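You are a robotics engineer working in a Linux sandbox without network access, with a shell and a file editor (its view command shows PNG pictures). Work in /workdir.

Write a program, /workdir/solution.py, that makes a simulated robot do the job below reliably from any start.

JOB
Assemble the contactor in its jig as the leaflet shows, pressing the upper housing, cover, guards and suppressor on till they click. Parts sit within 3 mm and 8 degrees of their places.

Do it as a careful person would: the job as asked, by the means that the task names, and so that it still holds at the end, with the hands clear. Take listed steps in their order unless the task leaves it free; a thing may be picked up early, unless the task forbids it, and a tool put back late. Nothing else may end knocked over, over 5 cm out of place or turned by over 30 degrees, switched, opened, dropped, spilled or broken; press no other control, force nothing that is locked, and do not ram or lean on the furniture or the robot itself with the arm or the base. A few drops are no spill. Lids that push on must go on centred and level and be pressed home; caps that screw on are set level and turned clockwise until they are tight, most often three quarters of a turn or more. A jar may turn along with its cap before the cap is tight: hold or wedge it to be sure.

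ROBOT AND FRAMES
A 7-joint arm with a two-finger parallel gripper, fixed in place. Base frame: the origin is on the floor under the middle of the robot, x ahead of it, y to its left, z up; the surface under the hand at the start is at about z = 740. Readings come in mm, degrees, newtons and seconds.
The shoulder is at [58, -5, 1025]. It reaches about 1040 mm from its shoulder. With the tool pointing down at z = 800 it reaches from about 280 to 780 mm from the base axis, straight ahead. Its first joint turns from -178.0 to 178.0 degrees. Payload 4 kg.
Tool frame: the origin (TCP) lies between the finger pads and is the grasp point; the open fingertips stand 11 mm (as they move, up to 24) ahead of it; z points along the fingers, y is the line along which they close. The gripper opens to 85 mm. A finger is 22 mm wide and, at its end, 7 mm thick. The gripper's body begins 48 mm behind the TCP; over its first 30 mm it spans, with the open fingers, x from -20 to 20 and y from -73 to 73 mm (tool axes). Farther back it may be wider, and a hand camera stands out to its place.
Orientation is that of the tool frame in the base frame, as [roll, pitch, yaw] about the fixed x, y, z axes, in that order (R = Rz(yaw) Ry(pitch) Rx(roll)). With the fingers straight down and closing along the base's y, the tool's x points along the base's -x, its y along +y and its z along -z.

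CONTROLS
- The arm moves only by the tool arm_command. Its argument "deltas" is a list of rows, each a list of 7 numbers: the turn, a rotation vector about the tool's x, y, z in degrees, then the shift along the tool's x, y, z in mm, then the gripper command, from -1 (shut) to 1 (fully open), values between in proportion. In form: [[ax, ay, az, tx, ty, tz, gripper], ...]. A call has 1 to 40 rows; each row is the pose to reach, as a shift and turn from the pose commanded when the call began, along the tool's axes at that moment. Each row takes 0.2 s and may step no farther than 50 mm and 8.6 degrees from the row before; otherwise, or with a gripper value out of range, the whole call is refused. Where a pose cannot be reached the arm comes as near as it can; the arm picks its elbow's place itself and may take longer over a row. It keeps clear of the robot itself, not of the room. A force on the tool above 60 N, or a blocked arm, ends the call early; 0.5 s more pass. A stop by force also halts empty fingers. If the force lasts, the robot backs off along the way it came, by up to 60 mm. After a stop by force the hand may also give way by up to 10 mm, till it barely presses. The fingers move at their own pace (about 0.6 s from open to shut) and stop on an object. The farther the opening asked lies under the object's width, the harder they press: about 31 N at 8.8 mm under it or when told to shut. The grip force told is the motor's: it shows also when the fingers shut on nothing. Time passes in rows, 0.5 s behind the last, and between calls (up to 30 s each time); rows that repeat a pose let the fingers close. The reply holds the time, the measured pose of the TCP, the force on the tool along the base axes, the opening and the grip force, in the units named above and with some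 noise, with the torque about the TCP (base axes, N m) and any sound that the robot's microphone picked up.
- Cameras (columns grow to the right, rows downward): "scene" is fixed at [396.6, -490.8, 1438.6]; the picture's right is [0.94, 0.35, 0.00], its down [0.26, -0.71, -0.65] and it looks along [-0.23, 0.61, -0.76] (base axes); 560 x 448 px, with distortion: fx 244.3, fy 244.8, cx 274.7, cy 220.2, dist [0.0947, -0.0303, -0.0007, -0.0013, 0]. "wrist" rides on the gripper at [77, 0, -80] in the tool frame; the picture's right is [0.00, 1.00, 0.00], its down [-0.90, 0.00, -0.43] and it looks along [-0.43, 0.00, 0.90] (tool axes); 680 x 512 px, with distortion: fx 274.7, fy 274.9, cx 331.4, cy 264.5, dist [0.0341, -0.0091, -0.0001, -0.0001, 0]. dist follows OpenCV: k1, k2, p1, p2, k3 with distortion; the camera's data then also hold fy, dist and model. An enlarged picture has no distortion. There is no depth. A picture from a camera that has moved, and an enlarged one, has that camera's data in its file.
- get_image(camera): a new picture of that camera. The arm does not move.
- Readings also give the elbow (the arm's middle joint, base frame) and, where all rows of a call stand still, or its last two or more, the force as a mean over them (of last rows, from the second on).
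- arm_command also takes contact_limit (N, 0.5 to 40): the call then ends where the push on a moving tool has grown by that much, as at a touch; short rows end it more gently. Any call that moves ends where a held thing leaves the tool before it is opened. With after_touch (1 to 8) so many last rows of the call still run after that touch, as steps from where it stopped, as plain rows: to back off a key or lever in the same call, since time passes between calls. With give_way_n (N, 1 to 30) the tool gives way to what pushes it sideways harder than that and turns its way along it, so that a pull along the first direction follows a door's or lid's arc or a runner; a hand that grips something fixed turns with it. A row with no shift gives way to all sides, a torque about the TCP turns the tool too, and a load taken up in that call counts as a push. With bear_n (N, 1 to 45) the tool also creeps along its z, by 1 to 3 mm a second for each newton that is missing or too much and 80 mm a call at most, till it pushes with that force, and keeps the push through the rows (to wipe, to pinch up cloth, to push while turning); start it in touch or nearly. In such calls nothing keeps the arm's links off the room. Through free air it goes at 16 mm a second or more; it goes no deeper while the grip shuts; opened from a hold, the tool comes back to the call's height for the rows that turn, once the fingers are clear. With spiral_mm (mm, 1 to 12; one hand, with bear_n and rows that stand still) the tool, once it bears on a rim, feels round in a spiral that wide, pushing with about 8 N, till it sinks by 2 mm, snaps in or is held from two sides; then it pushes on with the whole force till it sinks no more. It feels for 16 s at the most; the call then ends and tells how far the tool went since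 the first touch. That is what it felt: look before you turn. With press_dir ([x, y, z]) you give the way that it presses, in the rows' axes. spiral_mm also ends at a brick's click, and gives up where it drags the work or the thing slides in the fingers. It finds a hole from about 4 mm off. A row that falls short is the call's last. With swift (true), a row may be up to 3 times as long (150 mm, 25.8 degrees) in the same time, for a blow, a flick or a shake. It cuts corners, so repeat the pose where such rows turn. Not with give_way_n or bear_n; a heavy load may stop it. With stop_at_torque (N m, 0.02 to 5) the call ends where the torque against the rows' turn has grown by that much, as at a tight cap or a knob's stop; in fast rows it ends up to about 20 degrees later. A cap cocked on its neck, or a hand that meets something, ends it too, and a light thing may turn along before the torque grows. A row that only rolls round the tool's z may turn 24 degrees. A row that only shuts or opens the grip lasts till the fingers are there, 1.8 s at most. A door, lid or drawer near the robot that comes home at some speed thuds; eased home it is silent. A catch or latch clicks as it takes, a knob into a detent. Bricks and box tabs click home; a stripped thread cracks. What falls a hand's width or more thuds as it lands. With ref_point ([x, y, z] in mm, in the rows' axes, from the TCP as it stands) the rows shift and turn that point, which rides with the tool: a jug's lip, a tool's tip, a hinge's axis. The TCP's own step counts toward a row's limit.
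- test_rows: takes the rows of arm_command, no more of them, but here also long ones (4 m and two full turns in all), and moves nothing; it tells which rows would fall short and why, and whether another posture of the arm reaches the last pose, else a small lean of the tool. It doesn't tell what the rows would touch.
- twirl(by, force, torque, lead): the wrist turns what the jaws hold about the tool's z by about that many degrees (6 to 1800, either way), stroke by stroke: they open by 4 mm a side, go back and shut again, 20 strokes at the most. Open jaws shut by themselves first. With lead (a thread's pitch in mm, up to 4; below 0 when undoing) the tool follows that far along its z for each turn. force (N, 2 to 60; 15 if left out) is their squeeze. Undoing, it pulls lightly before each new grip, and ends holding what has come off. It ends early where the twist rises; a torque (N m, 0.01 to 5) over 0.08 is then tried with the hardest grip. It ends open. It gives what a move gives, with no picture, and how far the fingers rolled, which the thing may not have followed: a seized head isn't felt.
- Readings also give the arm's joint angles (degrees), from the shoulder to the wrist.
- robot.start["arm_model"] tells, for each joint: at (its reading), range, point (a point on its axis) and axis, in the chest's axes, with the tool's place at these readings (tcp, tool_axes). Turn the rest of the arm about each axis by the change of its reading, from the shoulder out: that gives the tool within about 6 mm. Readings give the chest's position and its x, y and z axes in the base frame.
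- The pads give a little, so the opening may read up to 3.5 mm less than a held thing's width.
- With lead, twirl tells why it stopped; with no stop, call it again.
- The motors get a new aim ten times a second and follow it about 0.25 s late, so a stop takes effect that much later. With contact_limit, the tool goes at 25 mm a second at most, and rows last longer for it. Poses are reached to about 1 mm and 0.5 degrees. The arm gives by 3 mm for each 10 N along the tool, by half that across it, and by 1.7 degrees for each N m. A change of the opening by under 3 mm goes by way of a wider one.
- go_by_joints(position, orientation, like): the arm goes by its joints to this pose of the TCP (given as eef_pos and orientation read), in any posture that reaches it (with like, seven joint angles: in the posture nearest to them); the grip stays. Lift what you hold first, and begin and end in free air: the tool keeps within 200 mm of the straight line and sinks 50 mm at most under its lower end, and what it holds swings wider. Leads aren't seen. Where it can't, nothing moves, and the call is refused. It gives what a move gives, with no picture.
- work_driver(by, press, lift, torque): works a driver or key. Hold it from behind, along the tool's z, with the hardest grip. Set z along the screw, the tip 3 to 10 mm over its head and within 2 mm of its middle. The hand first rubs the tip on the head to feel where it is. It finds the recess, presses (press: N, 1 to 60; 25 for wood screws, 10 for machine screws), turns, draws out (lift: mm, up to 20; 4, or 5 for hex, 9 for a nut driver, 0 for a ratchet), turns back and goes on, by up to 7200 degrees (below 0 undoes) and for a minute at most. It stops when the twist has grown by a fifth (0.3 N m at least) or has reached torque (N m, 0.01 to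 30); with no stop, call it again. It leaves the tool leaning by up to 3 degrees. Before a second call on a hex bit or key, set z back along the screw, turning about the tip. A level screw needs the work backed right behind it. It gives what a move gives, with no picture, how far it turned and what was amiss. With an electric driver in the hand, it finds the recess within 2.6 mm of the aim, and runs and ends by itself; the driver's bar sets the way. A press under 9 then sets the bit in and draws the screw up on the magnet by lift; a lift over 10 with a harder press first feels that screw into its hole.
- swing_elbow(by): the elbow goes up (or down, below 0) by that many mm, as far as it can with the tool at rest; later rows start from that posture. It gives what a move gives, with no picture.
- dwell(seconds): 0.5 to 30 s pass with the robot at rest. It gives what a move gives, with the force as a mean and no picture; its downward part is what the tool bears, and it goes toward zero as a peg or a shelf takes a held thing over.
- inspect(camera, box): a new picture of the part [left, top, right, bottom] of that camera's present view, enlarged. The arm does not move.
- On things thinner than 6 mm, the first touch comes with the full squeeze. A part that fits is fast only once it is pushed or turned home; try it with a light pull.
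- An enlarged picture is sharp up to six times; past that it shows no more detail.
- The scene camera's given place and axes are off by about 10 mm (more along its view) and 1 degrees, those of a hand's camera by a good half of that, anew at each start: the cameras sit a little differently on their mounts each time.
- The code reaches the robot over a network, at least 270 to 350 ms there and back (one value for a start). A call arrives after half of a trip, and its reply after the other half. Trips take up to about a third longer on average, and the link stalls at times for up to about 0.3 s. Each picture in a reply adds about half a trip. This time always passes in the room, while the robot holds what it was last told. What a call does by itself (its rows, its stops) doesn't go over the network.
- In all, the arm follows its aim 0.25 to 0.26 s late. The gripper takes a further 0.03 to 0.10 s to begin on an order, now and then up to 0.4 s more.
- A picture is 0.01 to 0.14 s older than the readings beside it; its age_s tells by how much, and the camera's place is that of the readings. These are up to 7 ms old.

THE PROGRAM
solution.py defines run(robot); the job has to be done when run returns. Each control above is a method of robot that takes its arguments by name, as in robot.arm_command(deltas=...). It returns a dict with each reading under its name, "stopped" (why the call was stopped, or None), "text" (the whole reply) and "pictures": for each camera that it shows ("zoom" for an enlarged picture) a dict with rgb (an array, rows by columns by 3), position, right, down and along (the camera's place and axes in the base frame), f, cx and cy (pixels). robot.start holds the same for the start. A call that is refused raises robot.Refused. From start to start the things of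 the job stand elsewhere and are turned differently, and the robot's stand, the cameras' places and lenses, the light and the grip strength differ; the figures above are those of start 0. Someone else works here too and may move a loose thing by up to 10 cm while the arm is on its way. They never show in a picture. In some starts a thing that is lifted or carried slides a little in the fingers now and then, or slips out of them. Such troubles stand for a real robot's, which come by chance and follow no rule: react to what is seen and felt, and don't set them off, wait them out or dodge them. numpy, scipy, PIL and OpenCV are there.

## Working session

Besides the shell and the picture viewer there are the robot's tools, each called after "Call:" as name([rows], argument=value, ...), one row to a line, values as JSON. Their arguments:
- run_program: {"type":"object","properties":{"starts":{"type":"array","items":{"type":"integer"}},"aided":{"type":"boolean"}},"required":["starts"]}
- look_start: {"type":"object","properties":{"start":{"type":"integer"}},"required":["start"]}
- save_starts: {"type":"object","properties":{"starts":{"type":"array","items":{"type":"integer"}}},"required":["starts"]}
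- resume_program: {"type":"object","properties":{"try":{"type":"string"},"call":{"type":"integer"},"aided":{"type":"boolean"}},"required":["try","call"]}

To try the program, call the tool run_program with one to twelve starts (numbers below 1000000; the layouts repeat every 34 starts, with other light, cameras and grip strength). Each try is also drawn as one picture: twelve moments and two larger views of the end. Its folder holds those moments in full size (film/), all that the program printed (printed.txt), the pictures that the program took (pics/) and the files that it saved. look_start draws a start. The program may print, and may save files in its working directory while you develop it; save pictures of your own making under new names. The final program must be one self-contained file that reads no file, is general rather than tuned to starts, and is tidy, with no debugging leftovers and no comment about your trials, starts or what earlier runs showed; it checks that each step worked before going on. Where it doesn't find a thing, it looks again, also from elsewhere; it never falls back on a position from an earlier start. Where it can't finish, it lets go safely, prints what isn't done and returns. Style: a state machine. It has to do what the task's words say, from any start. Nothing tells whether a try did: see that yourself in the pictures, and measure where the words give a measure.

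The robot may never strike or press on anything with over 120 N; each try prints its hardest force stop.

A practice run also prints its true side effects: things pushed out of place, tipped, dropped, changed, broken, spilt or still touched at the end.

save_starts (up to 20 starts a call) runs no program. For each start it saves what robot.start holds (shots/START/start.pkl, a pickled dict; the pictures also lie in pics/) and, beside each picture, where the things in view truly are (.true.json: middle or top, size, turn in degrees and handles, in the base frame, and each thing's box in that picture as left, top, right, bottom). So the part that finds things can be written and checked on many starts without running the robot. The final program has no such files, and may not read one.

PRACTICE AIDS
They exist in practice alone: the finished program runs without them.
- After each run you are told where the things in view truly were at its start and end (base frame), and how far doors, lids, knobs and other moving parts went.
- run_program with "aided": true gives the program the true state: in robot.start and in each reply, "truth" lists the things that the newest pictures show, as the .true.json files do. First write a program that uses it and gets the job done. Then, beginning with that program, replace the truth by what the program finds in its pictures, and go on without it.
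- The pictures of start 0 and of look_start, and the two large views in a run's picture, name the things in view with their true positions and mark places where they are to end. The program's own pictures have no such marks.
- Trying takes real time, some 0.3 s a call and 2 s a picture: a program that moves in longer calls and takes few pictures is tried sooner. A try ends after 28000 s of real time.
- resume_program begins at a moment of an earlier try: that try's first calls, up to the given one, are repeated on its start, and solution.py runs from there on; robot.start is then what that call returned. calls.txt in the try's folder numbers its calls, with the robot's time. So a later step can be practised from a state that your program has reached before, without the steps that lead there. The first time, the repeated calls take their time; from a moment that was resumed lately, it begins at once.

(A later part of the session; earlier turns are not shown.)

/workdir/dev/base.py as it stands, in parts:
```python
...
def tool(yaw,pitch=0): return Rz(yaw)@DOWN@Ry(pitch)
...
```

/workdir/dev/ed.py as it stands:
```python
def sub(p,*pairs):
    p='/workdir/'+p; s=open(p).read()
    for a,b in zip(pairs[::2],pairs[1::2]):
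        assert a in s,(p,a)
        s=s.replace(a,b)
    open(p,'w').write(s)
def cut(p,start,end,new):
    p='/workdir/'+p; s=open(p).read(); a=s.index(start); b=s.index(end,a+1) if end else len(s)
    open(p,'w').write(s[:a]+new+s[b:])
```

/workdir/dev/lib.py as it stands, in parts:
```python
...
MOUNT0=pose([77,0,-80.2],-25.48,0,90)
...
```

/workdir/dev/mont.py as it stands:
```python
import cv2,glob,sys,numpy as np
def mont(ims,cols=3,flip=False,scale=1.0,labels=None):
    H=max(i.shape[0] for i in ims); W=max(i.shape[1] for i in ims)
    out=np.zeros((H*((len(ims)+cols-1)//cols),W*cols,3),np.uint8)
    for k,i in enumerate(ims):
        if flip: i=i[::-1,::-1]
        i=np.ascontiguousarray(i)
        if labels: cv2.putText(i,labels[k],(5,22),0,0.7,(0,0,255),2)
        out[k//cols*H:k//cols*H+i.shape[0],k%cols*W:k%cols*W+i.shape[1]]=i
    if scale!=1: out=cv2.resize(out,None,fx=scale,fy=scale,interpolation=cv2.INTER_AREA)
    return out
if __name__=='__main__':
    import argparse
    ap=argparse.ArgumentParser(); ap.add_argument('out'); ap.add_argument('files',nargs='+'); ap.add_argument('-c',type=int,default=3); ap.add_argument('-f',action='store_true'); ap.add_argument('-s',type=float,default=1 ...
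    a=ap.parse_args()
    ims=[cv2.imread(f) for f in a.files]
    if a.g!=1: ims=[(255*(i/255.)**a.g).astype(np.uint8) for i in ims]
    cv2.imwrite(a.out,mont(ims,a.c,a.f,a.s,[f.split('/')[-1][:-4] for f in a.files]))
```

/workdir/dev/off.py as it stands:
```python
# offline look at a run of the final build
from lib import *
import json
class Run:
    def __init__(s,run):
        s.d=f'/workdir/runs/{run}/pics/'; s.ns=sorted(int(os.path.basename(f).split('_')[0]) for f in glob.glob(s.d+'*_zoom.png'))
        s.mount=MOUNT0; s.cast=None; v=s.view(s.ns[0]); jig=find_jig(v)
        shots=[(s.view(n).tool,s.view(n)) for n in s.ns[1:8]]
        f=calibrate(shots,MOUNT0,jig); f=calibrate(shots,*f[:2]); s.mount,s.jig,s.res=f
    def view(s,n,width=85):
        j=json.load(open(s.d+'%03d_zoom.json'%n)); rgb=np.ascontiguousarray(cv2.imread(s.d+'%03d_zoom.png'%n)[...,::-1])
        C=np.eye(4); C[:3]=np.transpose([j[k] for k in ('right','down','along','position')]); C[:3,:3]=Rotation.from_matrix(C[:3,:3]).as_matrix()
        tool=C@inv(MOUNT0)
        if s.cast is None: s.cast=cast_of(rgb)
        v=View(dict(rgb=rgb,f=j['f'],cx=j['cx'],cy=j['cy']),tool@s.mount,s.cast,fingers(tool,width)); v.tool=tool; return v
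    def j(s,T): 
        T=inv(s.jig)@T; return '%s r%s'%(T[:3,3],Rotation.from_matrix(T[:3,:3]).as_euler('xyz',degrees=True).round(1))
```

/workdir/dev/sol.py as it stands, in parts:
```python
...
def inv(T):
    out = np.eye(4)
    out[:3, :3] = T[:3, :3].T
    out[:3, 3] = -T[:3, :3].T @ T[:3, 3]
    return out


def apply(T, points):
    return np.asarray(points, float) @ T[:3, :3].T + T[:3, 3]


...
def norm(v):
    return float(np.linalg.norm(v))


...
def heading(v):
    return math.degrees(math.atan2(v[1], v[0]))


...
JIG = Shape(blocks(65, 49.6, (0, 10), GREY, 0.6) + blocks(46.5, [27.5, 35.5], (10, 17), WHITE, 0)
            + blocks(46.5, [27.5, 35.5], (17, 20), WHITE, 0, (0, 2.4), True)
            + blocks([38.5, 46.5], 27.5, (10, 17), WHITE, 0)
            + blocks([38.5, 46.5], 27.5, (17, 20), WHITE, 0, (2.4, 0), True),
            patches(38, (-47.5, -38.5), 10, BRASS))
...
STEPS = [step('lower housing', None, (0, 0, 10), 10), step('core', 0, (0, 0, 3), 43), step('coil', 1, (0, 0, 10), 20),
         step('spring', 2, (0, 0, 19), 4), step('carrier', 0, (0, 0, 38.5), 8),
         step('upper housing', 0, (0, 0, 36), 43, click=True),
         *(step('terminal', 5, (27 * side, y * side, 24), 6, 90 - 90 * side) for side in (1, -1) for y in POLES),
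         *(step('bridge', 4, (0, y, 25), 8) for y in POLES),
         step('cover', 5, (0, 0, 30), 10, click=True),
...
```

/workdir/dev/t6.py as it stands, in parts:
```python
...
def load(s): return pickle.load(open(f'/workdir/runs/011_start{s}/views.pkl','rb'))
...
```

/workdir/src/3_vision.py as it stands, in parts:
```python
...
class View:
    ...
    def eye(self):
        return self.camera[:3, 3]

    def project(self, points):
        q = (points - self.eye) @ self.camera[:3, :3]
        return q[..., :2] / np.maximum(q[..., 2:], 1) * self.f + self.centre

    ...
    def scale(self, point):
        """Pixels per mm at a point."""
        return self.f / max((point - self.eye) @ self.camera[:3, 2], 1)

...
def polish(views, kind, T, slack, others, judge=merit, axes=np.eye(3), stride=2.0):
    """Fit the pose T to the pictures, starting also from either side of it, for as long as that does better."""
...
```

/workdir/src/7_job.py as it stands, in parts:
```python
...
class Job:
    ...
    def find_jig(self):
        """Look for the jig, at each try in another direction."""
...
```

Call:
run_program(starts=[692,697,681,685,693])

```text
start 692: the program ran to its end; ended at 982 s after 478 calls; force stops 0; side effects: none; picture: runs/041_start692/film.png
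truly, at the start (base frame, mm): lower housing middle [648.0, 475.0, 763.0], turned -91.0 degrees; magnet core middle [552.0, 381.0, 755.0], turned 137.0 degrees; copper coil middle [734.0, 413.0, 751.0], turned -116.0 degrees; return spring middle [449.0, 85.0, 747.0], turned 43.0 degrees; contact carrier middle [342.0, 238.0, 757.0], turned 16.0 degrees; brass terminal middle [509.0, 217.0, 748.0], turned 153.0 degrees; brass terminal middle [545.0, 52.0, 748.0], turned 102.0 degrees; brass terminal middle [437.0, 280.0, 748.0], turned -135.0 degrees; brass terminal middle [706.0, -99.0, 748.0], turned 45.0 degrees; brass terminal middle [452.0, 180.0, 748.0], turned -63.0 degrees; brass terminal middle [376.0, 128.0, 748.0], turned -7.0 degrees; contact bridge middle [688.0, -33.0, 751.0], turned -173.0 degrees; contact bridge middle [587.0, -166.0, 751.0], turned 121.0 degrees; contact bridge middle [494.0, 23.0, 751.0], turned -58.0 degrees; upper housing middle [344.0, 359.0, 758.0], turned 66.0 degrees; arc cover middle [653.0, 42.0, 755.0], turned -82.0 degrees
truly, at the end (base frame, mm): lower housing middle [595.0, 173.0, 773.0], turned -90.0 degrees; brass terminal middle [580.0, 200.0, 819.0], turned 90.0 degrees; brass terminal middle [596.0, 200.0, 819.0], turned 90.0 degrees; brass terminal middle [581.0, 146.0, 819.0], turned -90.0 degrees; brass terminal middle [611.0, 146.0, 819.0], turned -90.0 degrees; brass terminal middle [596.0, 146.0, 819.0], turned -90.0 degrees; brass terminal middle [611.0, 200.0, 819.0], turned 90.0 degrees; upper housing middle [595.0, 173.0, 804.0], turned 90.0 degrees; arc cover middle [595.0, 173.0, 831.0], turned -90.0 degrees; finger guard middle [596.0, 138.0, 826.0], turned -90.0 degrees; finger guard middle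 [595.0, 208.0, 826.0], turned -90.0 degrees; surge suppressor middle [595.0, 173.0, 851.0], turned -91.0 degrees; leaflet middle [852.0, 141.0, 873.0], turned -90.0 degrees
The contactor is assembled.

start 697: the program ran to its end; ended at 1099 s after 519 calls; force stops 0; side effects: none; picture: runs/041_start697/film.png
truly, at the start (base frame, mm): lower housing middle [383.0, 116.0, 763.0], turned -156.0 degrees; magnet core middle [677.0, 172.0, 755.0], turned 94.0 degrees; copper coil middle [696.0, 344.0, 751.0], turned 155.0 degrees; return spring middle [480.0, 13.0, 747.0], turned -151.0 degrees; contact carrier middle [682.0, 254.0, 757.0], turned 117.0 degrees; brass terminal middle [633.0, 153.0, 748.0], turned 160.0 degrees; brass terminal middle [398.0, 228.0, 748.0], turned 52.0 degrees; brass terminal middle [722.0, -134.0, 748.0], turned 162.0 degrees; brass terminal middle [701.0, -298.0, 748.0], turned -70.0 degrees; brass terminal middle [370.0, -71.0, 748.0], turned -5.0 degrees; brass terminal middle [424.0, -39.0, 748.0], turned -139.0 degrees; contact bridge middle [651.0, -252.0, 751.0], turned 107.0 degrees; contact bridge middle [620.0, -116.0, 751.0], turned -163.0 degrees; contact bridge middle [438.0, -119.0, 751.0], turned 142.0 degrees; upper housing middle [567.0, 248.0, 758.0], turned -89.0 degrees; arc cover middle [766.0, -258.0, 755.0], turned -105.0 degrees
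truly, at the end (base frame, mm): lower housing middle [595.0, 23.0, 773.0], turned 90.0 degrees; brass terminal middle [595.0, 50.0, 819.0], turned 90.0 degrees; brass terminal middle [611.0, 49.0, 819.0], turned 90.0 degrees; brass terminal middle [580.0, 50.0, 819.0], turned 89.0 degrees; brass terminal middle [611.0, -5.0, 819.0], turned -91.0 degrees; brass terminal middle [581.0, -5.0, 819.0], turned -90.0 degrees; brass terminal middle [596.0, -5.0, 819.0], turned -90.0 degrees; upper housing middle [595.0, 23.0, 804.0], turned -90.0 degrees; arc cover middle [595.0, 23.0, 831.0], turned -90.0 degrees; finger guard middle [596.0, 58.0, 826.0], turned 90.0 degrees; finger guard middle [595.0, -13.0, 826.0], turned -90.0 degrees; surge suppressor middle [596.0, 23.0, 851.0], turned -90.0 degrees; leaflet middle [882.0, 23.0, 873.0], turned -90.0 degrees
The contactor is assembled.

start 681: the program ran to its end; ended at 1109 s after 518 calls; force stops 0; side effects: none; picture: runs/041_start681/film.png
truly, at the start (base frame, mm): lower housing middle [665.0, 61.0, 763.0], turned -90.0 degrees; magnet core middle [583.0, 10.0, 755.0], turned 179.0 degrees; copper coil middle [558.0, -254.0, 751.0], turned 56.0 degrees; return spring middle [647.0, 154.0, 747.0], turned 175.0 degrees; contact carrier middle [652.0, -62.0, 757.0], turned 9.0 degrees; brass terminal middle [537.0, -352.0, 748.0], turned -171.0 degrees; brass terminal middle [712.0, -392.0, 748.0], turned -88.0 degrees; brass terminal middle [536.0, -145.0, 748.0], turned 53.0 degrees; brass terminal middle [602.0, -488.0, 748.0], turned 1.0 degrees; brass terminal middle [485.0, -292.0, 748.0], turned -42.0 degrees; brass terminal middle [570.0, -29.0, 748.0], turned -170.0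 degrees; contact bridge middle [478.0, -362.0, 751.0], turned 170.0 degrees; contact bridge middle [636.0, -369.0, 751.0], turned 110.0 degrees; contact bridge middle [606.0, -318.0, 751.0], turned -140.0 degrees; upper housing middle [458.0, -58.0, 758.0], turned 88.0 degrees; arc cover middle [728.0, -291.0, 755.0], turned -177.0 degrees
truly, at the end (base frame, mm): lower housing middle [646.0, -177.0, 773.0], turned -90.0 degrees; brass terminal middle [630.0, -205.0, 819.0], turned -90.0 degrees; brass terminal middle [661.0, -204.0, 819.0], turned -90.0 degrees; brass terminal middle [645.0, -150.0, 819.0], turned 90.0 degrees; brass terminal middle [646.0, -205.0, 819.0], turned -90.0 degrees; brass terminal middle [630.0, -150.0, 819.0], turned 90.0 degrees; brass terminal middle [661.0, -150.0, 819.0], turned 91.0 degrees; upper housing middle [646.0, -177.0, 804.0], turned 90.0 degrees; arc cover middle [646.0, -177.0, 831.0], turned -89.0 degrees; finger guard middle [645.0, -142.0, 826.0], turned -89.0 degrees; finger guard middle [646.0, -212.0, 826.0], turned 90.0 degrees; surge suppressor middle [646.0, -177.0, 851.0], turned 91.0 degrees; leaflet middle [932.0, -177.0, 873.0], turned -90.0 degrees
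The contactor is assembled.

start 685: the program ran to its end; ended at 987 s after 490 calls; force stops 0; side effects: none; picture: runs/041_start685/film.png
truly, at the start (base frame, mm): lower housing middle [652.0, 234.0, 763.0], turned -54.0 degrees; magnet core middle [476.0, 279.0, 755.0], turned 107.0 degrees; copper coil middle [316.0, 69.0, 751.0], turned 123.0 degrees; return spring middle [490.0, -79.0, 747.0], turned 116.0 degrees; contact carrier middle [522.0, 117.0, 757.0], turned -54.0 degrees; brass terminal middle [597.0, 86.0, 748.0], turned 13.0 degrees; brass terminal middle [356.0, -178.0, 748.0], turned -13.0 degrees; brass terminal middle [742.0, -340.0, 748.0], turned 34.0 degrees; brass terminal middle [669.0, -327.0, 748.0], turned 86.0 degrees; brass terminal middle [612.0, -217.0, 748.0], turned 4.0 degrees; brass terminal middle [729.0, -215.0, 748.0], turned 178.0 degrees; contact bridge middle [496.0, 28.0, 751.0], turned -77.0 degrees; contact bridge middle [657.0, -147.0, 751.0], turned -41.0 degrees; contact bridge middle [698.0, -269.0, 751.0], turned -152.0 degrees; upper housing middle [676.0, 90.0, 758.0], turned 116.0 degrees; arc cover middle [539.0, -169.0, 755.0], turned 74.0 degrees
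truly, at the end (base frame, mm): lower housing middle [595.0, -26.0, 773.0], turned -90.0 degrees; brass terminal middle [610.0, 1.0, 819.0], turned 90.0 degrees; brass terminal middle [580.0, -53.0, 819.0], turned -90.0 degrees; brass terminal middle [610.0, -53.0, 819.0], turned -90.0 degrees; brass terminal middle [595.0, 0.0, 819.0], turned 90.0 degrees; brass terminal middle [580.0, 1.0, 819.0], turned 90.0 degrees; brass terminal middle [595.0, -53.0, 819.0], turned -90.0 degrees; upper housing middle [595.0, -26.0, 804.0], turned 90.0 degrees; arc cover middle [595.0, -26.0, 831.0], turned 90.0 degrees; finger guard middle [595.0, -62.0, 826.0], turned 90.0 degrees; finger guard middle [595.0, 9.0, 826.0], turned 90.0 degrees; surge suppressor middle [595.0, -26.0, 851.0], turned -90.0 degrees; leaflet middle [881.0, -36.0, 873.0], turned -90.0 degrees
The contactor is assembled.

start 693: the program ran to its end; ended at 1012 s after 489 calls; force stops 0; side effects: none; picture: runs/041_start693/film.png
truly, at the start (base frame, mm): lower housing middle [584.0, 258.0, 763.0], turned 71.0 degrees; magnet core middle [363.0, 166.0, 755.0], turned 127.0 degrees; copper coil middle [429.0, 153.0, 751.0], turned 159.0 degrees; return spring middle [374.0, 349.0, 747.0], turned -139.0 degrees; contact carrier middle [560.0, 360.0, 757.0], turned -151.0 degrees; brass terminal middle [661.0, 45.0, 748.0], turned 176.0 degrees; brass terminal middle [488.0, 179.0, 748.0], turned -157.0 degrees; brass terminal middle [423.0, 227.0, 748.0], turned -31.0 degrees; brass terminal middle [670.0, -140.0, 748.0], turned 70.0 degrees; brass terminal middle [403.0, -107.0, 748.0], turned -51.0 degrees; brass terminal middle [409.0, 37.0, 748.0], turned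 -88.0 degrees; contact bridge middle [709.0, -112.0, 751.0], turned 120.0 degrees; contact bridge middle [479.0, -228.0, 751.0], turned -13.0 degrees; contact bridge middle [729.0, 39.0, 751.0], turned 61.0 degrees; upper housing middle [717.0, 202.0, 758.0], turned 1.0 degrees; arc cover middle [478.0, -6.0, 755.0], turned 21.0 degrees
truly, at the end (base frame, mm): lower housing middle [595.0, 123.0, 773.0], turned 90.0 degrees; brass terminal middle [596.0, 150.0, 819.0], turned 91.0 degrees; brass terminal middle [581.0, 96.0, 819.0], turned -90.0 degrees; brass terminal middle [610.0, 96.0, 819.0], turned -90.0 degrees; brass terminal middle [581.0, 150.0, 819.0], turned 90.0 degrees; brass terminal middle [611.0, 150.0, 819.0], turned 90.0 degrees; brass terminal middle [595.0, 96.0, 819.0], turned -90.0 degrees; upper housing middle [595.0, 123.0, 804.0], turned 90.0 degrees; arc cover middle [595.0, 123.0, 831.0], turned 90.0 degrees; finger guard middle [595.0, 88.0, 826.0], turned -90.0 degrees; finger guard middle [595.0, 158.0, 826.0], turned 90.0 degrees; surge suppressor middle [595.0, 123.0, 851.0], turned -90.0 degrees; leaflet middle [882.0, 123.0, 873.0], turned -90.0 degrees
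The contactor is assembled.
```

Call:
run_program(starts=[694,695,687,683,713])

```text
start 694: the program ran to its end; ended at 1312 s after 615 calls; force stops 0; side effects: none; picture: runs/042_start694/film.png
truly, at the start (base frame, mm): lower housing middle [525.0, 226.0, 763.0], turned -2.0 degrees; magnet core middle [403.0, 89.0, 755.0], turned -97.0 degrees; copper coil middle [550.0, -169.0, 751.0], turned -138.0 degrees; return spring middle [322.0, 205.0, 747.0], turned 133.0 degrees; contact carrier middle [526.0, 117.0, 757.0], turned -50.0 degrees; brass terminal middle [632.0, 88.0, 748.0], turned 28.0 degrees; brass terminal middle [433.0, -204.0, 748.0], turned -139.0 degrees; brass terminal middle [736.0, 127.0, 748.0], turned -126.0 degrees; brass terminal middle [653.0, -133.0, 748.0], turned 7.0 degrees; brass terminal middle [379.0, -76.0, 748.0], turned -115.0 degrees; brass terminal middle [594.0, -238.0, 748.0], turned -24.0 degrees; contact bridge middle [471.0, -255.0, 751.0], turned 31.0 degrees; contact bridge middle [402.0, -276.0, 751.0], turned 133.0 degrees; contact bridge middle [440.0, -82.0, 751.0], turned 16.0 degrees; upper housing middle [467.0, -6.0, 758.0], turned -2.0 degrees; arc cover middle [722.0, -157.0, 755.0], turned 46.0 degrees
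truly, at the end (base frame, mm): lower housing middle [595.0, -27.0, 773.0], turned -90.0 degrees; brass terminal middle [610.0, 0.0, 819.0], turned 91.0 degrees; brass terminal middle [611.0, -54.0, 819.0], turned -89.0 degrees; brass terminal middle [580.0, -1.0, 819.0], turned 91.0 degrees; brass terminal middle [595.0, 0.0, 819.0], turned 91.0 degrees; brass terminal middle [596.0, -54.0, 819.0], turned -89.0 degrees; brass terminal middle [580.0, -54.0, 819.0], turned -89.0 degrees; upper housing middle [595.0, -27.0, 804.0], turned -89.0 degrees; arc cover middle [595.0, -27.0, 831.0], turned 90.0 degrees; finger guard middle [595.0, 8.0, 826.0], turned 91.0 degrees; finger guard middle [596.0, -62.0, 826.0], turned -89.0 degrees; surge suppressor middle [595.0, -27.0, 851.0], turned 90.0 degrees; leaflet middle [882.0, -27.0, 873.0], turned -90.0 degrees
The contactor is assembled.

start 695: the program ran to its end; ended at 1160 s after 550 calls; force stops 0; side effects: none; picture: runs/042_start695/film.png
truly, at the start (base frame, mm): lower housing middle [391.0, 231.0, 763.0], turned -71.0 degrees; magnet core middle [452.0, 1.0, 755.0], turned 106.0 degrees; copper coil middle [462.0, 200.0, 751.0], turned -178.0 degrees; return spring middle [557.0, 198.0, 747.0], turned -13.0 degrees; contact carrier middle [620.0, 279.0, 757.0], turned -6.0 degrees; brass terminal middle [495.0, 82.0, 748.0], turned 165.0 degrees; brass terminal middle [430.0, -277.0, 748.0], turned 69.0 degrees; brass terminal middle [650.0, -104.0, 748.0], turned -43.0 degrees; brass terminal middle [408.0, 65.0, 748.0], turned 32.0 degrees; brass terminal middle [437.0, -70.0, 748.0], turned -95.0 degrees; brass terminal middle [637.0, -155.0, 748.0], turned 127.0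 degrees; contact bridge middle [772.0, -233.0, 751.0], turned -4.0 degrees; contact bridge middle [706.0, -111.0, 751.0], turned -16.0 degrees; contact bridge middle [706.0, -69.0, 751.0], turned -175.0 degrees; upper housing middle [714.0, 112.0, 758.0], turned -82.0 degrees; arc cover middle [552.0, -108.0, 755.0], turned 100.0 degrees
truly, at the end (base frame, mm): lower housing middle [595.0, 23.0, 773.0], turned -90.0 degrees; brass terminal middle [610.0, -4.0, 819.0], turned -90.0 degrees; brass terminal middle [595.0, 50.0, 819.0], turned 90.0 degrees; brass terminal middle [581.0, -4.0, 819.0], turned -90.0 degrees; brass terminal middle [611.0, 50.0, 819.0], turned 90.0 degrees; brass terminal middle [595.0, -5.0, 819.0], turned -89.0 degrees; brass terminal middle [581.0, 50.0, 819.0], turned 91.0 degrees; upper housing middle [595.0, 23.0, 804.0], turned -90.0 degrees; arc cover middle [595.0, 23.0, 831.0], turned 90.0 degrees; finger guard middle [596.0, -12.0, 826.0], turned -90.0 degrees; finger guard middle [595.0, 58.0, 826.0], turned -89.0 degrees; surge suppressor middle [595.0, 23.0, 851.0], turned -90.0 degrees; leaflet middle [882.0, 23.0, 873.0], turned -90.0 degrees
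The contactor is assembled.

start 687: the program ran to its end; ended at 1209 s after 568 calls; force stops 0; side effects: none; picture: runs/042_start687/film.png
truly, at the start (base frame, mm): lower housing middle [533.0, 372.0, 763.0], turned 89.0 degrees; magnet core middle [494.0, 261.0, 755.0], turned 31.0 degrees; copper coil middle [487.0, 172.0, 751.0], turned 135.0 degrees; return spring middle [725.0, 318.0, 747.0], turned -155.0 degrees; contact carrier middle [642.0, 299.0, 757.0], turned -121.0 degrees; brass terminal middle [365.0, 13.0, 748.0], turned -159.0 degrees; brass terminal middle [474.0, -131.0, 748.0], turned -8.0 degrees; brass terminal middle [489.0, -253.0, 748.0], turned -102.0 degrees; brass terminal middle [660.0, -215.0, 748.0], turned -1.0 degrees; brass terminal middle [788.0, -214.0, 748.0], turned 163.0 degrees; brass terminal middle [644.0, 218.0, 748.0], turned -31.0 degrees; contact bridge middle [530.0, 4.0, 744.0], turned -34.0 degrees; contact bridge middle [647.0, -136.0, 751.0], turned -111.0 degrees; contact bridge middle [689.0, -90.0, 751.0], turned 20.0 degrees; upper housing middle [436.0, 67.0, 758.0], turned -96.0 degrees; arc cover middle [716.0, 192.0, 755.0], turned -86.0 degrees
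truly, at the end (base frame, mm): lower housing middle [595.0, 73.0, 773.0], turned 90.0 degrees; brass terminal middle [580.0, 100.0, 819.0], turned 90.0 degrees; brass terminal middle [595.0, 100.0, 819.0], turned 91.0 degrees; brass terminal middle [595.0, 46.0, 819.0], turned -90.0 degrees; brass terminal middle [611.0, 100.0, 819.0], turned 90.0 degrees; brass terminal middle [610.0, 46.0, 819.0], turned -89.0 degrees; brass terminal middle [580.0, 46.0, 819.0], turned -90.0 degrees; upper housing middle [595.0, 73.0, 804.0], turned -90.0 degrees; arc cover middle [595.0, 73.0, 831.0], turned -90.0 degrees; finger guard middle [595.0, 108.0, 826.0], turned -90.0 degrees; finger guard middle [595.0, 38.0, 826.0], turned -90.0 degrees; surge suppressor middle [595.0, 73.0, 851.0], turned 90.0 degrees; leaflet middle [882.0, 73.0, 873.0], turned -90.0 degrees
The contactor is assembled.

start 683: the program ran to its end; ended at 998 s after 477 calls; force stops 0; side effects: none; picture: runs/042_start683/film.png
truly, at the start (base frame, mm): lower housing middle [442.0, 57.0, 763.0], turned 58.0 degrees; magnet core middle [663.0, 411.0, 755.0], turned -16.0 degrees; copper coil middle [394.0, 417.0, 751.0], turned -39.0 degrees; return spring middle [433.0, 299.0, 747.0], turned 113.0 degrees; contact carrier middle [539.0, 297.0, 757.0], turned -93.0 degrees; brass terminal middle [382.0, -18.0, 748.0], turned 151.0 degrees; brass terminal middle [742.0, -138.0, 748.0], turned 27.0 degrees; brass terminal middle [474.0, 220.0, 748.0], turned -23.0 degrees; brass terminal middle [817.0, -185.0, 748.0], turned 56.0 degrees; brass terminal middle [533.0, 15.0, 748.0], turned -36.0 degrees; brass terminal middle [687.0, 181.0, 748.0], turned 37.0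 degrees; contact bridge middle [717.0, 58.0, 751.0], turned -16.0 degrees; contact bridge middle [477.0, 180.0, 751.0], turned 4.0 degrees; contact bridge middle [486.0, -195.0, 751.0], turned -45.0 degrees; upper housing middle [661.0, 277.0, 758.0], turned -110.0 degrees; arc cover middle [698.0, -29.0, 755.0], turned 102.0 degrees
truly, at the end (base frame, mm): lower housing middle [595.0, 123.0, 773.0], turned 90.0 degrees; brass terminal middle [580.0, 150.0, 819.0], turned 90.0 degrees; brass terminal middle [595.0, 150.0, 819.0], turned 90.0 degrees; brass terminal middle [596.0, 96.0, 819.0], turned -90.0 degrees; brass terminal middle [611.0, 96.0, 819.0], turned -90.0 degrees; brass terminal middle [581.0, 96.0, 819.0], turned -90.0 degrees; brass terminal middle [610.0, 151.0, 819.0], turned 90.0 degrees; upper housing middle [595.0, 123.0, 804.0], turned -90.0 degrees; arc cover middle [595.0, 123.0, 831.0], turned 90.0 degrees; finger guard middle [595.0, 88.0, 826.0], turned -90.0 degrees; finger guard middle [595.0, 158.0, 826.0], turned 90.0 degrees; surge suppressor middle [595.0, 123.0, 851.0], turned 90.0 degrees; leaflet middle [882.0, 123.0, 873.0], turned -90.0 degrees
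The contactor is assembled.

start 713: the program ran to its end; ended at 1338 s after 603 calls; force stops 0; side effects: none; picture: runs/042_start713/film.png
truly, at the start (base frame, mm): lower housing middle [281.0, 563.0, 763.0], turned -20.0 degrees; magnet core middle [352.0, 776.0, 755.0], turned 156.0 degrees; copper coil middle [197.0, 759.0, 751.0], turned -121.0 degrees; return spring middle [505.0, 469.0, 747.0], turned -73.0 degrees; contact carrier middle [339.0, 633.0, 757.0], turned 111.0 degrees; brass terminal middle [252.0, 457.0, 748.0], turned -94.0 degrees; brass terminal middle [573.0, 382.0, 748.0], turned -62.0 degrees; brass terminal middle [601.0, 437.0, 748.0], turned 48.0 degrees; brass terminal middle [290.0, 405.0, 748.0], turned -162.0 degrees; brass terminal middle [371.0, 379.0, 748.0], turned -64.0 degrees; brass terminal middle [684.0, 484.0, 748.0], turned 76.0 degrees; contact bridge middle [566.0, 459.0, 751.0], turned -122.0 degrees; contact bridge middle [414.0, 426.0, 751.0], turned -122.0 degrees; contact bridge middle [423.0, 250.0, 751.0], turned -58.0 degrees; upper housing middle [453.0, 695.0, 758.0], turned 0.0 degrees; arc cover middle [609.0, 517.0, 755.0], turned -133.0 degrees
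truly, at the end (base frame, mm): lower housing middle [440.0, 543.0, 773.0], turned -45.0 degrees; brass terminal middle [410.0, 551.0, 819.0], turned 136.0 degrees; brass terminal middle [459.0, 524.0, 819.0], turned -44.0 degrees; brass terminal middle [431.0, 573.0, 819.0], turned 136.0 degrees; brass terminal middle [421.0, 562.0, 819.0], turned 136.0 degrees; brass terminal middle [449.0, 514.0, 819.0], turned -44.0 degrees; brass terminal middle [470.0, 535.0, 819.0], turned -44.0 degrees; upper housing middle [440.0, 543.0, 804.0], turned -44.0 degrees; arc cover middle [440.0, 543.0, 831.0], turned -44.0 degrees; finger guard middle [465.0, 519.0, 826.0], turned -44.0 degrees; finger guard middle [415.0, 568.0, 826.0], turned -44.0 degrees; surge suppressor middle [440.0, 543.0, 851.0], turned -44.0 degrees; leaflet middle [643.0, 746.0, 873.0], turned -45.0 degrees
The contactor is assembled.
```

```bash
cd /workdir/dev && export OMP_NUM_THREADS=1 OPENBLAS_NUM_THREADS=1 && cat > hid.py <<'E'
from off import *
import sys
for run in sys.argv[1:]:
    r=Run(run)
    calls=[l.split() for l in open(f'/workdir/runs/{run}/calls.txt')]
    t=[float(c[1]) for c in calls]
    odd=[' '.join(c) for c in calls if len(c)>4]
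    longd=[(c[0],round(t[i]-t[i-1],1),calls[i+1][3]) for i,c in enumerate(calls[:-1]) if c[3]=='dwell' and t[i]-t[i-1]>1.72]
    seats=[]
    for s in STEPS: seats.append((r.jig if s.host is None else seats[s.host])@s.seat)
    over=[]
    for n in r.ns[18:]:
        j=json.load(open(r.d+'%03d_zoom.json'%n)); C=np.eye(4); C[:3]=np.transpose([j[k] for k in ('right','down','along','position')]); tool=C@inv(MOUNT0)
        p=apply(inv(r.jig),tool[:3,3])
        if abs(p[0])<62 and abs(p[1])<45 and p[2]<215: over.append(n)
    print(run,'long dwells',longd,odd[:5],'views over jig',len(over))
    V={n:r.view(n) for n in over}; out=[]; ims=[]; start=0
    for k in (1,2,3,4,12,13,14):
        kind=STEPS[k].kind; fixed=[(JIG,r.jig)]+[(STEPS[i].kind.shape,seats[i]) for i in range(k)]
        c=over[max(start,2*k-1):2*k+2+len(over)-38]
        f=[(polish([V[n]],kind,seats[k],(4,4,0.3,0.5,0.5,10),fixed,grade,stride=1),n) for n in c]
        th,n=max(f,key=lambda x:x[0].score); start=over.index(n); d=inv(seats[k])@th.pose
        out.append('%s %.2f %.1fmm %.0fd'%(kind.name,th.score,norm(d[:3,3]),heading(d[:,0])))
        if k in (3,14):
            c3=apply(seats[4 if k==14 else 3],(0,0,25 if k==14 else 0)); v=V[n]; u=v.project(c3); h=(30 if k==14 else 22)*v.scale(c3)
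            im=(255*(v.rgb[...,::-1]/255.)**0.7).astype(np.uint8)
            cv2.imwrite(f'/workdir/pics/hid_{k:02d}_{run[9:]}.png',cv2.resize(im,(300,226),interpolation=cv2.INTER_AREA))
    print('   ','; '.join(out),flush=True)
E
(python hid.py 041_start692 041_start697 041_start681 041_start685 041_start693 > /tmp/h1.txt 2>&1 &
python hid.py 042_start694 042_start695 042_start687 042_start683 042_start713 > /tmp/h2.txt 2>&1; wait); cat /tmp/h1.txt /tmp/h2.txt; python mont.py ../pics/hid.png ../pics/hid_03_*.png ../pics/hid_14_*.png -c 5
for r in 040_start33 040_start67; do awk 'NR>1 && $4=="dwell" && $2-p>1.72 {print FILENAME,$1,$2-p} {p=$2}' ../runs/$r/calls.txt; grep -n "left the" ../runs/$r/log.txt | cut -c1-40; done
```

```text
041_start692 long dwells [] [] views over jig 38
    core 0.71 1.2mm 0d; coil 0.82 1.6mm 0d; spring 0.76 1.8mm -0d; carrier 0.76 0.9mm -0d; bridge 0.79 1.4mm 0d; bridge 0.77 0.7mm 0d; bridge 0.77 0.8mm 0d
041_start697 long dwells [('66', 1.8, 'arm_command')] [] views over jig 38
    core 0.64 1.4mm -1d; coil 0.78 1.8mm -0d; spring 0.77 2.1mm 0d; carrier 0.74 0.8mm -0d; bridge 0.41 2.6mm 2d; bridge 0.69 1.2mm -1d; bridge 0.76 1.1mm 0d
041_start681 long dwells [] [] views over jig 38
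    core 0.72 0.7mm 1d; coil 0.79 1.6mm 1d; spring 0.78 1.7mm -0d; carrier 0.76 0.6mm 1d; bridge 0.39 1.3mm -2d; bridge 0.67 1.3mm 1d; bridge 0.84 1.0mm -0d
041_start685 long dwells [] [] views over jig 38
    core 0.74 1.3mm 0d; coil 0.77 1.3mm 1d; spring 0.77 2.0mm 0d; carrier 0.76 0.4mm 0d; bridge 0.43 1.9mm 1d; bridge 0.68 1.3mm 0d; bridge 0.81 0.4mm -0d
041_start693 long dwells [] [] views over jig 38
    core 0.65 1.6mm -0d; coil 0.74 2.1mm -0d; spring 0.75 1.5mm 0d; carrier 0.72 0.3mm -0d; bridge 0.75 0.6mm -0d; bridge 0.74 0.6mm -0d; bridge 0.73 0.6mm 0d
042_start694 long dwells [('97', 1.8, 'arm_command')] [] views over jig 40
    core 0.73 0.9mm 0d; coil 0.78 1.1mm 0d; spring 0.76 0.9mm -0d; carrier 0.71 0.2mm 0d; bridge 0.47 2.1mm 0d; bridge 0.72 0.2mm -1d; bridge 0.80 0.2mm -1d
042_start695 long dwells [('65', 1.9, 'arm_command')] [] views over jig 38
    core 0.67 1.1mm 0d; coil 0.77 1.9mm 0d; spring 0.76 2.8mm 0d; carrier 0.73 0.5mm 0d; bridge 0.73 1.0mm 1d; bridge 0.76 0.5mm 0d; bridge 0.74 0.3mm 1d
042_start687 long dwells [('452', 1.8, 'arm_command')] [] views over jig 40
    core 0.62 0.7mm 0d; coil 0.77 1.2mm -0d; spring 0.74 2.0mm -0d; carrier 0.70 0.6mm -0d; bridge 0.44 2.5mm 0d; bridge 0.71 0.6mm 1d; bridge 0.84 0.5mm -0d
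042_start683 long dwells [] [] views over jig 38
    core 0.68 1.0mm -0d; coil 0.78 1.4mm -0d; spring 0.79 2.0mm -0d; carrier 0.75 0.3mm 0d; bridge 0.47 2.9mm 0d; bridge 0.70 0.7mm 0d; bridge 0.85 0.9mm 0d
Traceback (most recent call last):
  File "/workdir/dev/hid.py", line 4, in <module>
    r=Run(run)
  File "/workdir/dev/off.py", line 9, in __init__
    f=calibrate(shots,MOUNT0,jig); f=calibrate(shots,*f[:2]); s.mount,s.jig,s.res=f
  File "/workdir/dev/sol.py", line 636, in calibrate
    T = search(view, JIG, [jig], 32)[0][1]
        ~~~~~~^^^^^^^^^^^^^^^^^^^^^^
  File "/workdir/dev/sol.py", line 626, in search
    centre = np.mean([apply(T, shape.middle) for T in poses], 0)
                      ~~~~~^^^^^^^^^^^^^^^^^
  File "/workdir/dev/sol.py", line 43, in apply
    return np.asarray(points, float) @ T[:3, :3].T + T[:3, 3]
                                       ~^^^^^^^^
TypeError: 'NoneType' object is not subscriptable
../runs/040_start33/calls.txt 151 1.9
../runs/040_start33/calls.txt 403 1.8
168:   150 t331 arm4  part [325.27  19.1
502:   402 t879 arm11  [-189.97 -186.88 
```

```bash
cd /workdir/dev && export OMP_NUM_THREADS=1 OPENBLAS_NUM_THREADS=1 && python - <<'E'
from ed import *
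sub('dev/off.py',"jig=find_jig(v)\n","jig=find_jig(v)\n        while jig is None: s.ns=s.ns[1:]; s.cast=None; jig=find_jig(s.view(s.ns[0]))\n")
sub('dev/hid.py',"for k in (1,2,3,4,12,13,14):","for k in (1,2,3,4,12,13,14):\n        if k>=12: start=0",
"c=over[max(start,2*k-1):2*k+2+len(over)-38]","c=over[max(start,2*k-1):2*k+2+len(over)-38] if k<12 else over[29:30+len(over)-38]")
E
(python hid.py 041_start692 041_start697 041_start681 041_start685 041_start693 > /tmp/h1.txt 2>&1 &
python hid.py 042_start694 042_start695 042_start687 042_start683 042_start713 > /tmp/h2.txt 2>&1; wait); cat /tmp/h1.txt /tmp/h2.txt; python mont.py ../pics/hid.png ../pics/hid_03_*.png ../pics/hid_14_*.png -c 5
```

```text
041_start692 long dwells [] [] views over jig 38
    core 0.71 1.2mm 0d; coil 0.82 1.6mm 0d; spring 0.76 1.8mm -0d; carrier 0.76 0.9mm -0d; bridge 0.69 0.7mm -0d; bridge 0.74 0.9mm -0d; bridge 0.77 0.8mm 0d
041_start697 long dwells [('66', 1.8, 'arm_command')] [] views over jig 38
    core 0.64 1.4mm -1d; coil 0.78 1.8mm -0d; spring 0.77 2.1mm 0d; carrier 0.74 0.8mm -0d; bridge 0.69 0.6mm -0d; bridge 0.72 0.7mm -1d; bridge 0.00 0.0mm 0d
041_start681 long dwells [] [] views over jig 38
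    core 0.72 0.7mm 1d; coil 0.79 1.6mm 1d; spring 0.78 1.7mm -0d; carrier 0.76 0.6mm 1d; bridge 0.67 0.9mm 0d; bridge 0.71 1.3mm 0d; bridge 0.84 1.0mm -0d
041_start685 long dwells [] [] views over jig 38
    core 0.74 1.3mm 0d; coil 0.77 1.3mm 1d; spring 0.77 2.0mm 0d; carrier 0.76 0.4mm 0d; bridge 0.69 0.2mm 0d; bridge 0.73 0.4mm 0d; bridge 0.81 0.4mm -0d
041_start693 long dwells [] [] views over jig 38
    core 0.65 1.6mm -0d; coil 0.74 2.1mm -0d; spring 0.75 1.5mm 0d; carrier 0.72 0.3mm -0d; bridge 0.66 0.7mm -0d; bridge 0.71 0.4mm 0d; bridge 0.73 0.6mm 0d
042_start694 long dwells [('97', 1.8, 'arm_command')] [] views over jig 40
    core 0.73 0.9mm 0d; coil 0.78 1.1mm 0d; spring 0.76 0.9mm -0d; carrier 0.71 0.2mm 0d; bridge 0.68 0.4mm 1d; bridge 0.71 0.2mm 0d; bridge 0.80 0.2mm -1d
042_start695 long dwells [('65', 1.9, 'arm_command')] [] views over jig 38
    core 0.67 1.1mm 0d; coil 0.77 1.9mm 0d; spring 0.76 2.8mm 0d; carrier 0.73 0.5mm 0d; bridge 0.69 0.9mm 3d; bridge 0.73 0.7mm 0d; bridge 0.74 0.3mm 1d
042_start687 long dwells [('452', 1.8, 'arm_command')] [] views over jig 40
    core 0.62 0.7mm 0d; coil 0.77 1.2mm -0d; spring 0.74 2.0mm -0d; carrier 0.70 0.6mm -0d; bridge 0.68 0.7mm -0d; bridge 0.71 0.2mm 1d; bridge 0.84 0.5mm -0d
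042_start683 long dwells [] [] views over jig 38
    core 0.68 1.0mm -0d; coil 0.78 1.4mm -0d; spring 0.79 2.0mm -0d; carrier 0.75 0.3mm 0d; bridge 0.71 0.9mm 0d; bridge 0.75 1.0mm 0d; bridge 0.85 0.9mm 0d
042_start713 long dwells [('107', 1.9, 'arm_command')] [] views over jig 38
    core 0.62 1.0mm 0d; coil 0.80 1.1mm 0d; spring 0.74 2.4mm 0d; carrier 0.71 0.7mm 0d; bridge 0.68 0.4mm -0d; bridge 0.72 0.5mm 0d; bridge 0.83 0.6mm 0d
```

View /workdir/pics/hid.png

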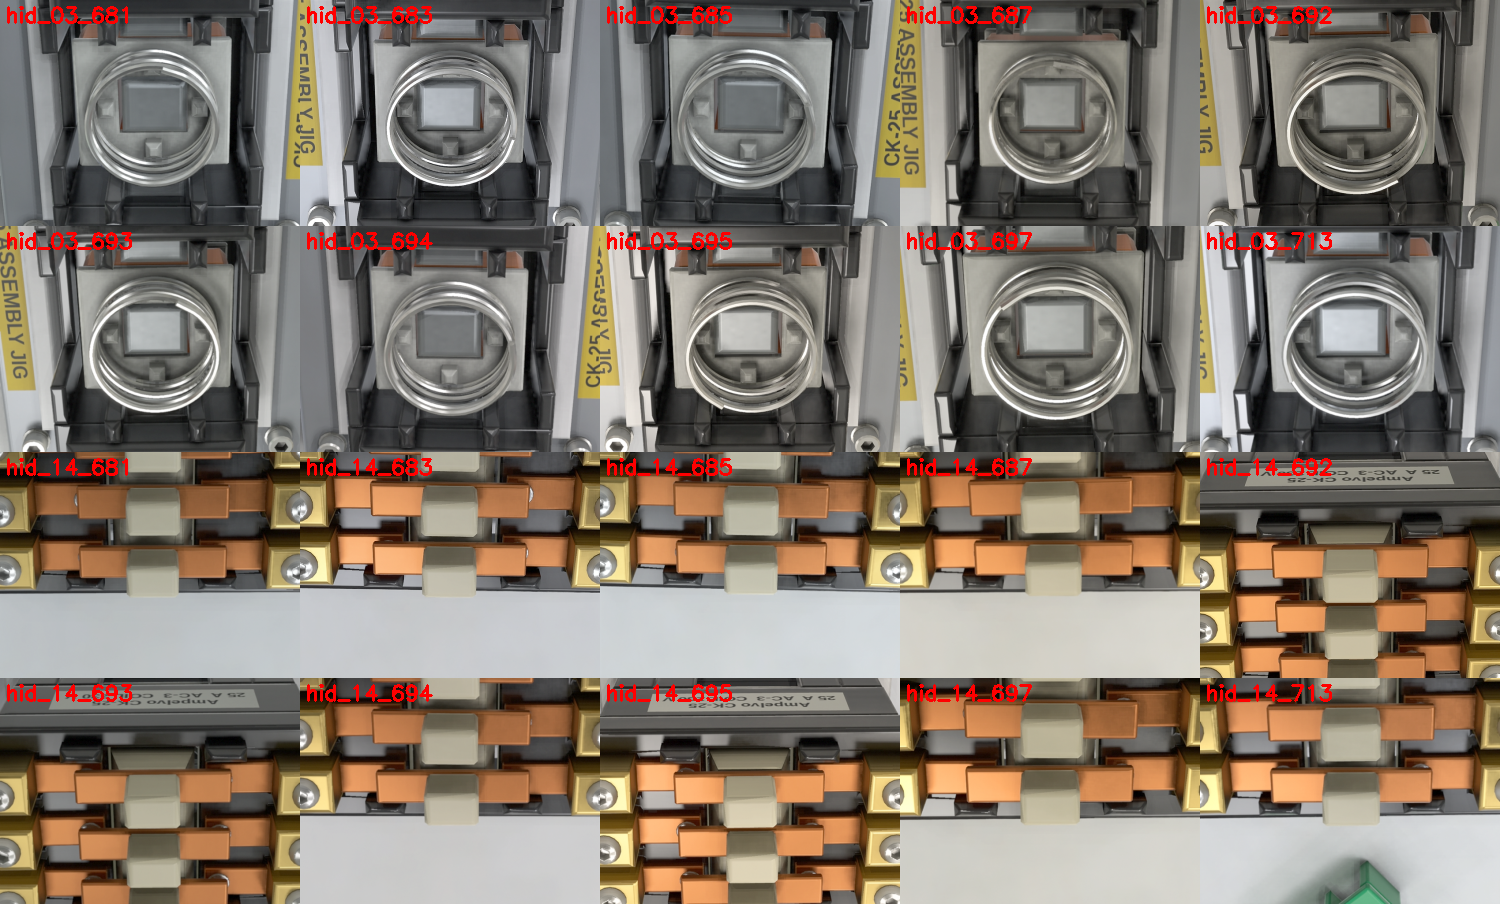

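```bash
cd /workdir/dev && export OMP_NUM_THREADS=1 OPENBLAS_NUM_THREADS=1 && python - <<'E'
from lib import *
import re
shown=False
for d in sorted(glob.glob('/workdir/runs/0[23]*_start*')):
    if not os.path.exists(d+'/views.pkl') or int(d.split('/')[-1][:3])<26: continue
    V=pickle.load(open(d+'/views.pkl','rb')); last={}
    for n,v in V.items():
        tr=v['truth']
        if not tr or not v['seated']: continue
        tr=tr['things'] if isinstance(tr,dict) else tr
        for q in tr:
            for k,name in enumerate(('lower','core','coil','spring','carrier')):
                if name in q['name'] and len(v['seated'])>=k and (len(v['seated'])>k or v['state']=='CHECK') and 'centre' in q:
                    last[name]=(apply(inv(v['jig']),q['centre']),len(v['seated']))
                    if not shown: print(q); shown=True
    if last: print(d.split('/')[-1],'  '.join('%s %s@%d'%(k,p.round(1),s) for k,(p,s) in last.items()))
E
grep -h "^seated \(lower\|core\|coil\|spring\)" ../runs/040_start*/log.txt | sed 's/r\[[^]]*\]//g' | cut -c1-120
```

```text
{'name': 'lower housing', 'centre': [595.0, -27.0, 773.0], 'size': [76.0, 54.0, 46.0], 'yaw': -90.0, 'tilt': 0, 'foot_top_z': [750.0, 796.0]}
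026_start14 lower [ 0.2 -0.  33.2]@18  core [ 1.2 -0.  29.2]@18  coil [ 1.2 -0.  35.2]@18  spring [ 0.2  1.  50.2]@18  carrier [ 0.2 -0.  65.2]@18
026_start15 lower [ 0.2 -0.1 33.4]@18  core [ 0.2 -0.1 29.4]@18  coil [ 0.2  0.9 35.4]@18  spring [ 1.2  0.9 50.4]@18  carrier [ 1.2  0.9 65.4]@18
026_start16 lower [-0.8  0.  33. ]@18  core [ 0.2  1.  29. ]@18  coil [-0.8  1.  35. ]@18  spring [-0.8  2.  50. ]@18  carrier [-0.8  1.  65. ]@18
026_start17 lower [ 0.3  0.1 32.5]@13  core [ 0.3  0.1 28.5]@13  coil [-0.7  0.1 34.5]@13  spring [-0.7  0.1 49.5]@13  carrier [ 1.3  0.1 64.5]@13
026_start18 lower [ 0.3  0.  32.6]@18  core [ 0.3  1.  28.6]@18  coil [ 1.3  1.  34.6]@18  spring [ 1.3  2.  49.6]@18  carrier [ 1.3  1.  64.6]@18
026_start19 lower [-0.7  1.  32.7]@18  core [ 0.3  1.  28.7]@18  coil [-0.7  1.  34.7]@18  spring [-1.7  1.  49.7]@18  carrier [-0.7  1.  64.7]@18
027_start35 lower [-0.1  0.1 33.1]@13  core [-0.1  0.1 29.1]@13  coil [-1.1  0.1 35.1]@13  spring [-1.1  0.1 50.1]@13  carrier [-0.1  0.1 65.1]@13
027_start38 lower [ 0.1  0.1 32.5]@18  core [ 0.1  1.1 28.5]@18  coil [ 0.1  1.1 34.5]@18  spring [ 0.1  1.1 49.5]@18  carrier [-0.9  1.1 64.5]@18
027_start40 lower [-0.   1.  32.8]@18  core [-1.   1.  28.8]@18  coil [-0.   1.  34.8]@18  spring [-0.1  2.  49.8]@18  carrier [-0.   1.  64.8]@18
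027_start44 lower [ 0.2 -0.1 32.8]@18  core [ 0.2  0.9 28.8]@18  coil [ 1.2  0.9 34.8]@18  spring [ 1.2  1.9 49.8]@18  carrier [ 0.2  0.9 64.8]@18
027_start45 lower [ 0.3 -0.  32.6]@18  core [ 0.3  1.  28.6]@18  coil [ 0.3  1.  34.6]@18  spring [ 1.3  1.  49.6]@18  carrier [ 0.3  1.  64.6]@18
027_start47 lower [ 0.3 -0.  32.7]@14  core [ 0.3  1.  28.7]@14  coil [ 0.3  1.  34.7]@14  spring [ 1.3  1.  49.7]@14  carrier [ 1.3  1.  64.7]@14
028_start34 lower [ 0.1 -0.1 32.8]@18  core [ 0.1  0.9 28.8]@18  coil [ 0.1  0.9 34.8]@18  spring [-0.9  0.9 49.8]@18  carrier [-0.9  0.9 64.8]@18
028_start36 lower [-0.8 -0.1 33.2]@18  core [ 0.2  0.9 29.2]@18  coil [ 0.2  0.9 35.2]@18  spring [-0.8  0.9 50.2]@18  carrier [-0.8 -0.1 65.2]@18
028_start37 lower [ 0.1 -0.1 32.9]@2  core [ 0.1 -0.1 28.9]@2
028_start39 lower [ 0.2 -0.1 33. ]@2  core [ 0.2 -1.1 29. ]@2
028_start41 lower [ 0.1 -0.1 32.7]@18  core [ 0.1  0.9 28.7]@18  coil [ 1.1  0.9 34.7]@18  spring [ 1.1  0.9 49.7]@18  carrier [ 0.1  0.9 64.7]@18
028_start42 lower [ 0.3 -0.1 33.1]@18  core [ 0.3  0.9 29.1]@18  coil [ 0.3  0.9 35.1]@18  spring [ 0.3  1.9 50.1]@18  carrier [ 0.3  0.9 65.1]@18
029_start37 lower [-0.  -0.1 33.4]@5  core [-1.   0.9 29.4]@5  coil [-0.   0.9 35.4]@5  spring [-1.   0.9 50.4]@5  carrier [-1.  -0.1 65.4]@5
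029_start39 lower [ 0.2 -0.1 32.7]@5  core [ 0.2 -0.1 28.7]@5  coil [ 1.2  0.9 34.7]@5  spring [ 1.2  0.9 49.7]@5  carrier [ 0.2 -0.1 64.7]@5
029_start43 lower [-0.   0.  33.1]@5  core [-0.   1.  29.1]@5  coil [-0.   0.  35.1]@5  spring [ 1.   1.  50.1]@5  carrier [-0.   1.  65.1]@5
029_start46 lower [-0.8  0.  32.9]@5  core [-0.8  1.  28.9]@5  coil [-0.8  1.  34.9]@5  spring [-0.8  1.  49.9]@5  carrier [-0.8  0.  64.9]@5
029_start48 lower [ 0.2 -0.  33. ]@4  core [ 0.2  1.  29. ]@4  coil [-0.8  1.  35. ]@4  spring [-0.8  1.  50. ]@4
029_start49 lower [ 0.2  0.  32.5]@5  core [ 1.2  0.  28.5]@5  coil [ 1.2  1.  34.5]@5  spring [ 1.2  1.  49.5]@5  carrier [ 0.2  1.  64.5]@5
seated lower housing 0.68 off [-0.23  0.3   0.08]  in jig [-0.23  0.3  10.08]  
seated core 0.68 off [-0.11 -0.62  0.07]  in jig [ 0.11  0.83 13.15]  
seated coil 0.83 off [-0.24  0.39  0.14]  in jig [ 0.18  0.54 23.3 ]  
seated spring 0.79 off [-0.47 -0.75  0.01]  in jig [ 0.73  1.54 42.32]  
seated lower housing 0.65 off [-0.01  0.3  -0.02]  in jig [-0.01  0.3   9.98]  
seated core 0.66 off [-0.63 -0.25  0.09]  in jig [ 1.05  0.31 13.08]  
seated coil 0.77 off [ 0.13 -0.45  0.05]  in jig [ 0.8   0.83 23.14]  
seated spring 0.78 off [-0.18 -0.17  0.03]  in jig [ 1.02  0.78 42.19]  
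seated lower housing 0.64 off [-0.07  0.49  0.17]  in jig [-0.07  0.49 10.17]  
seated core 0.63 off [-0.41 -0.33  0.07]  in jig [ 0.41  0.8  13.24]  
seated coil 0.78 off [ 0.24 -0.62  0.2 ]  in jig [ 0.26  1.55 23.45]  
seated spring 0.75 off [-0.43 -0.54  0.02]  in jig [ 0.79  1.92 42.48]  
seated lower housing 0.68 off [-0.01  0.28 -0.05]  in jig [-0.01  0.28  9.95]  
seated core 0.66 off [-0.14 -0.39  0.06]  in jig [ 0.43  0.5  13.02]  
seated coil 0.78 off [-0.26 -0.3   0.1 ]  in jig [ 0.81  1.06 23.13]  
seated spring 0.77 off [-0.21 -0.05 -0.01]  in jig [ 1.21  1.31 42.16]  
```

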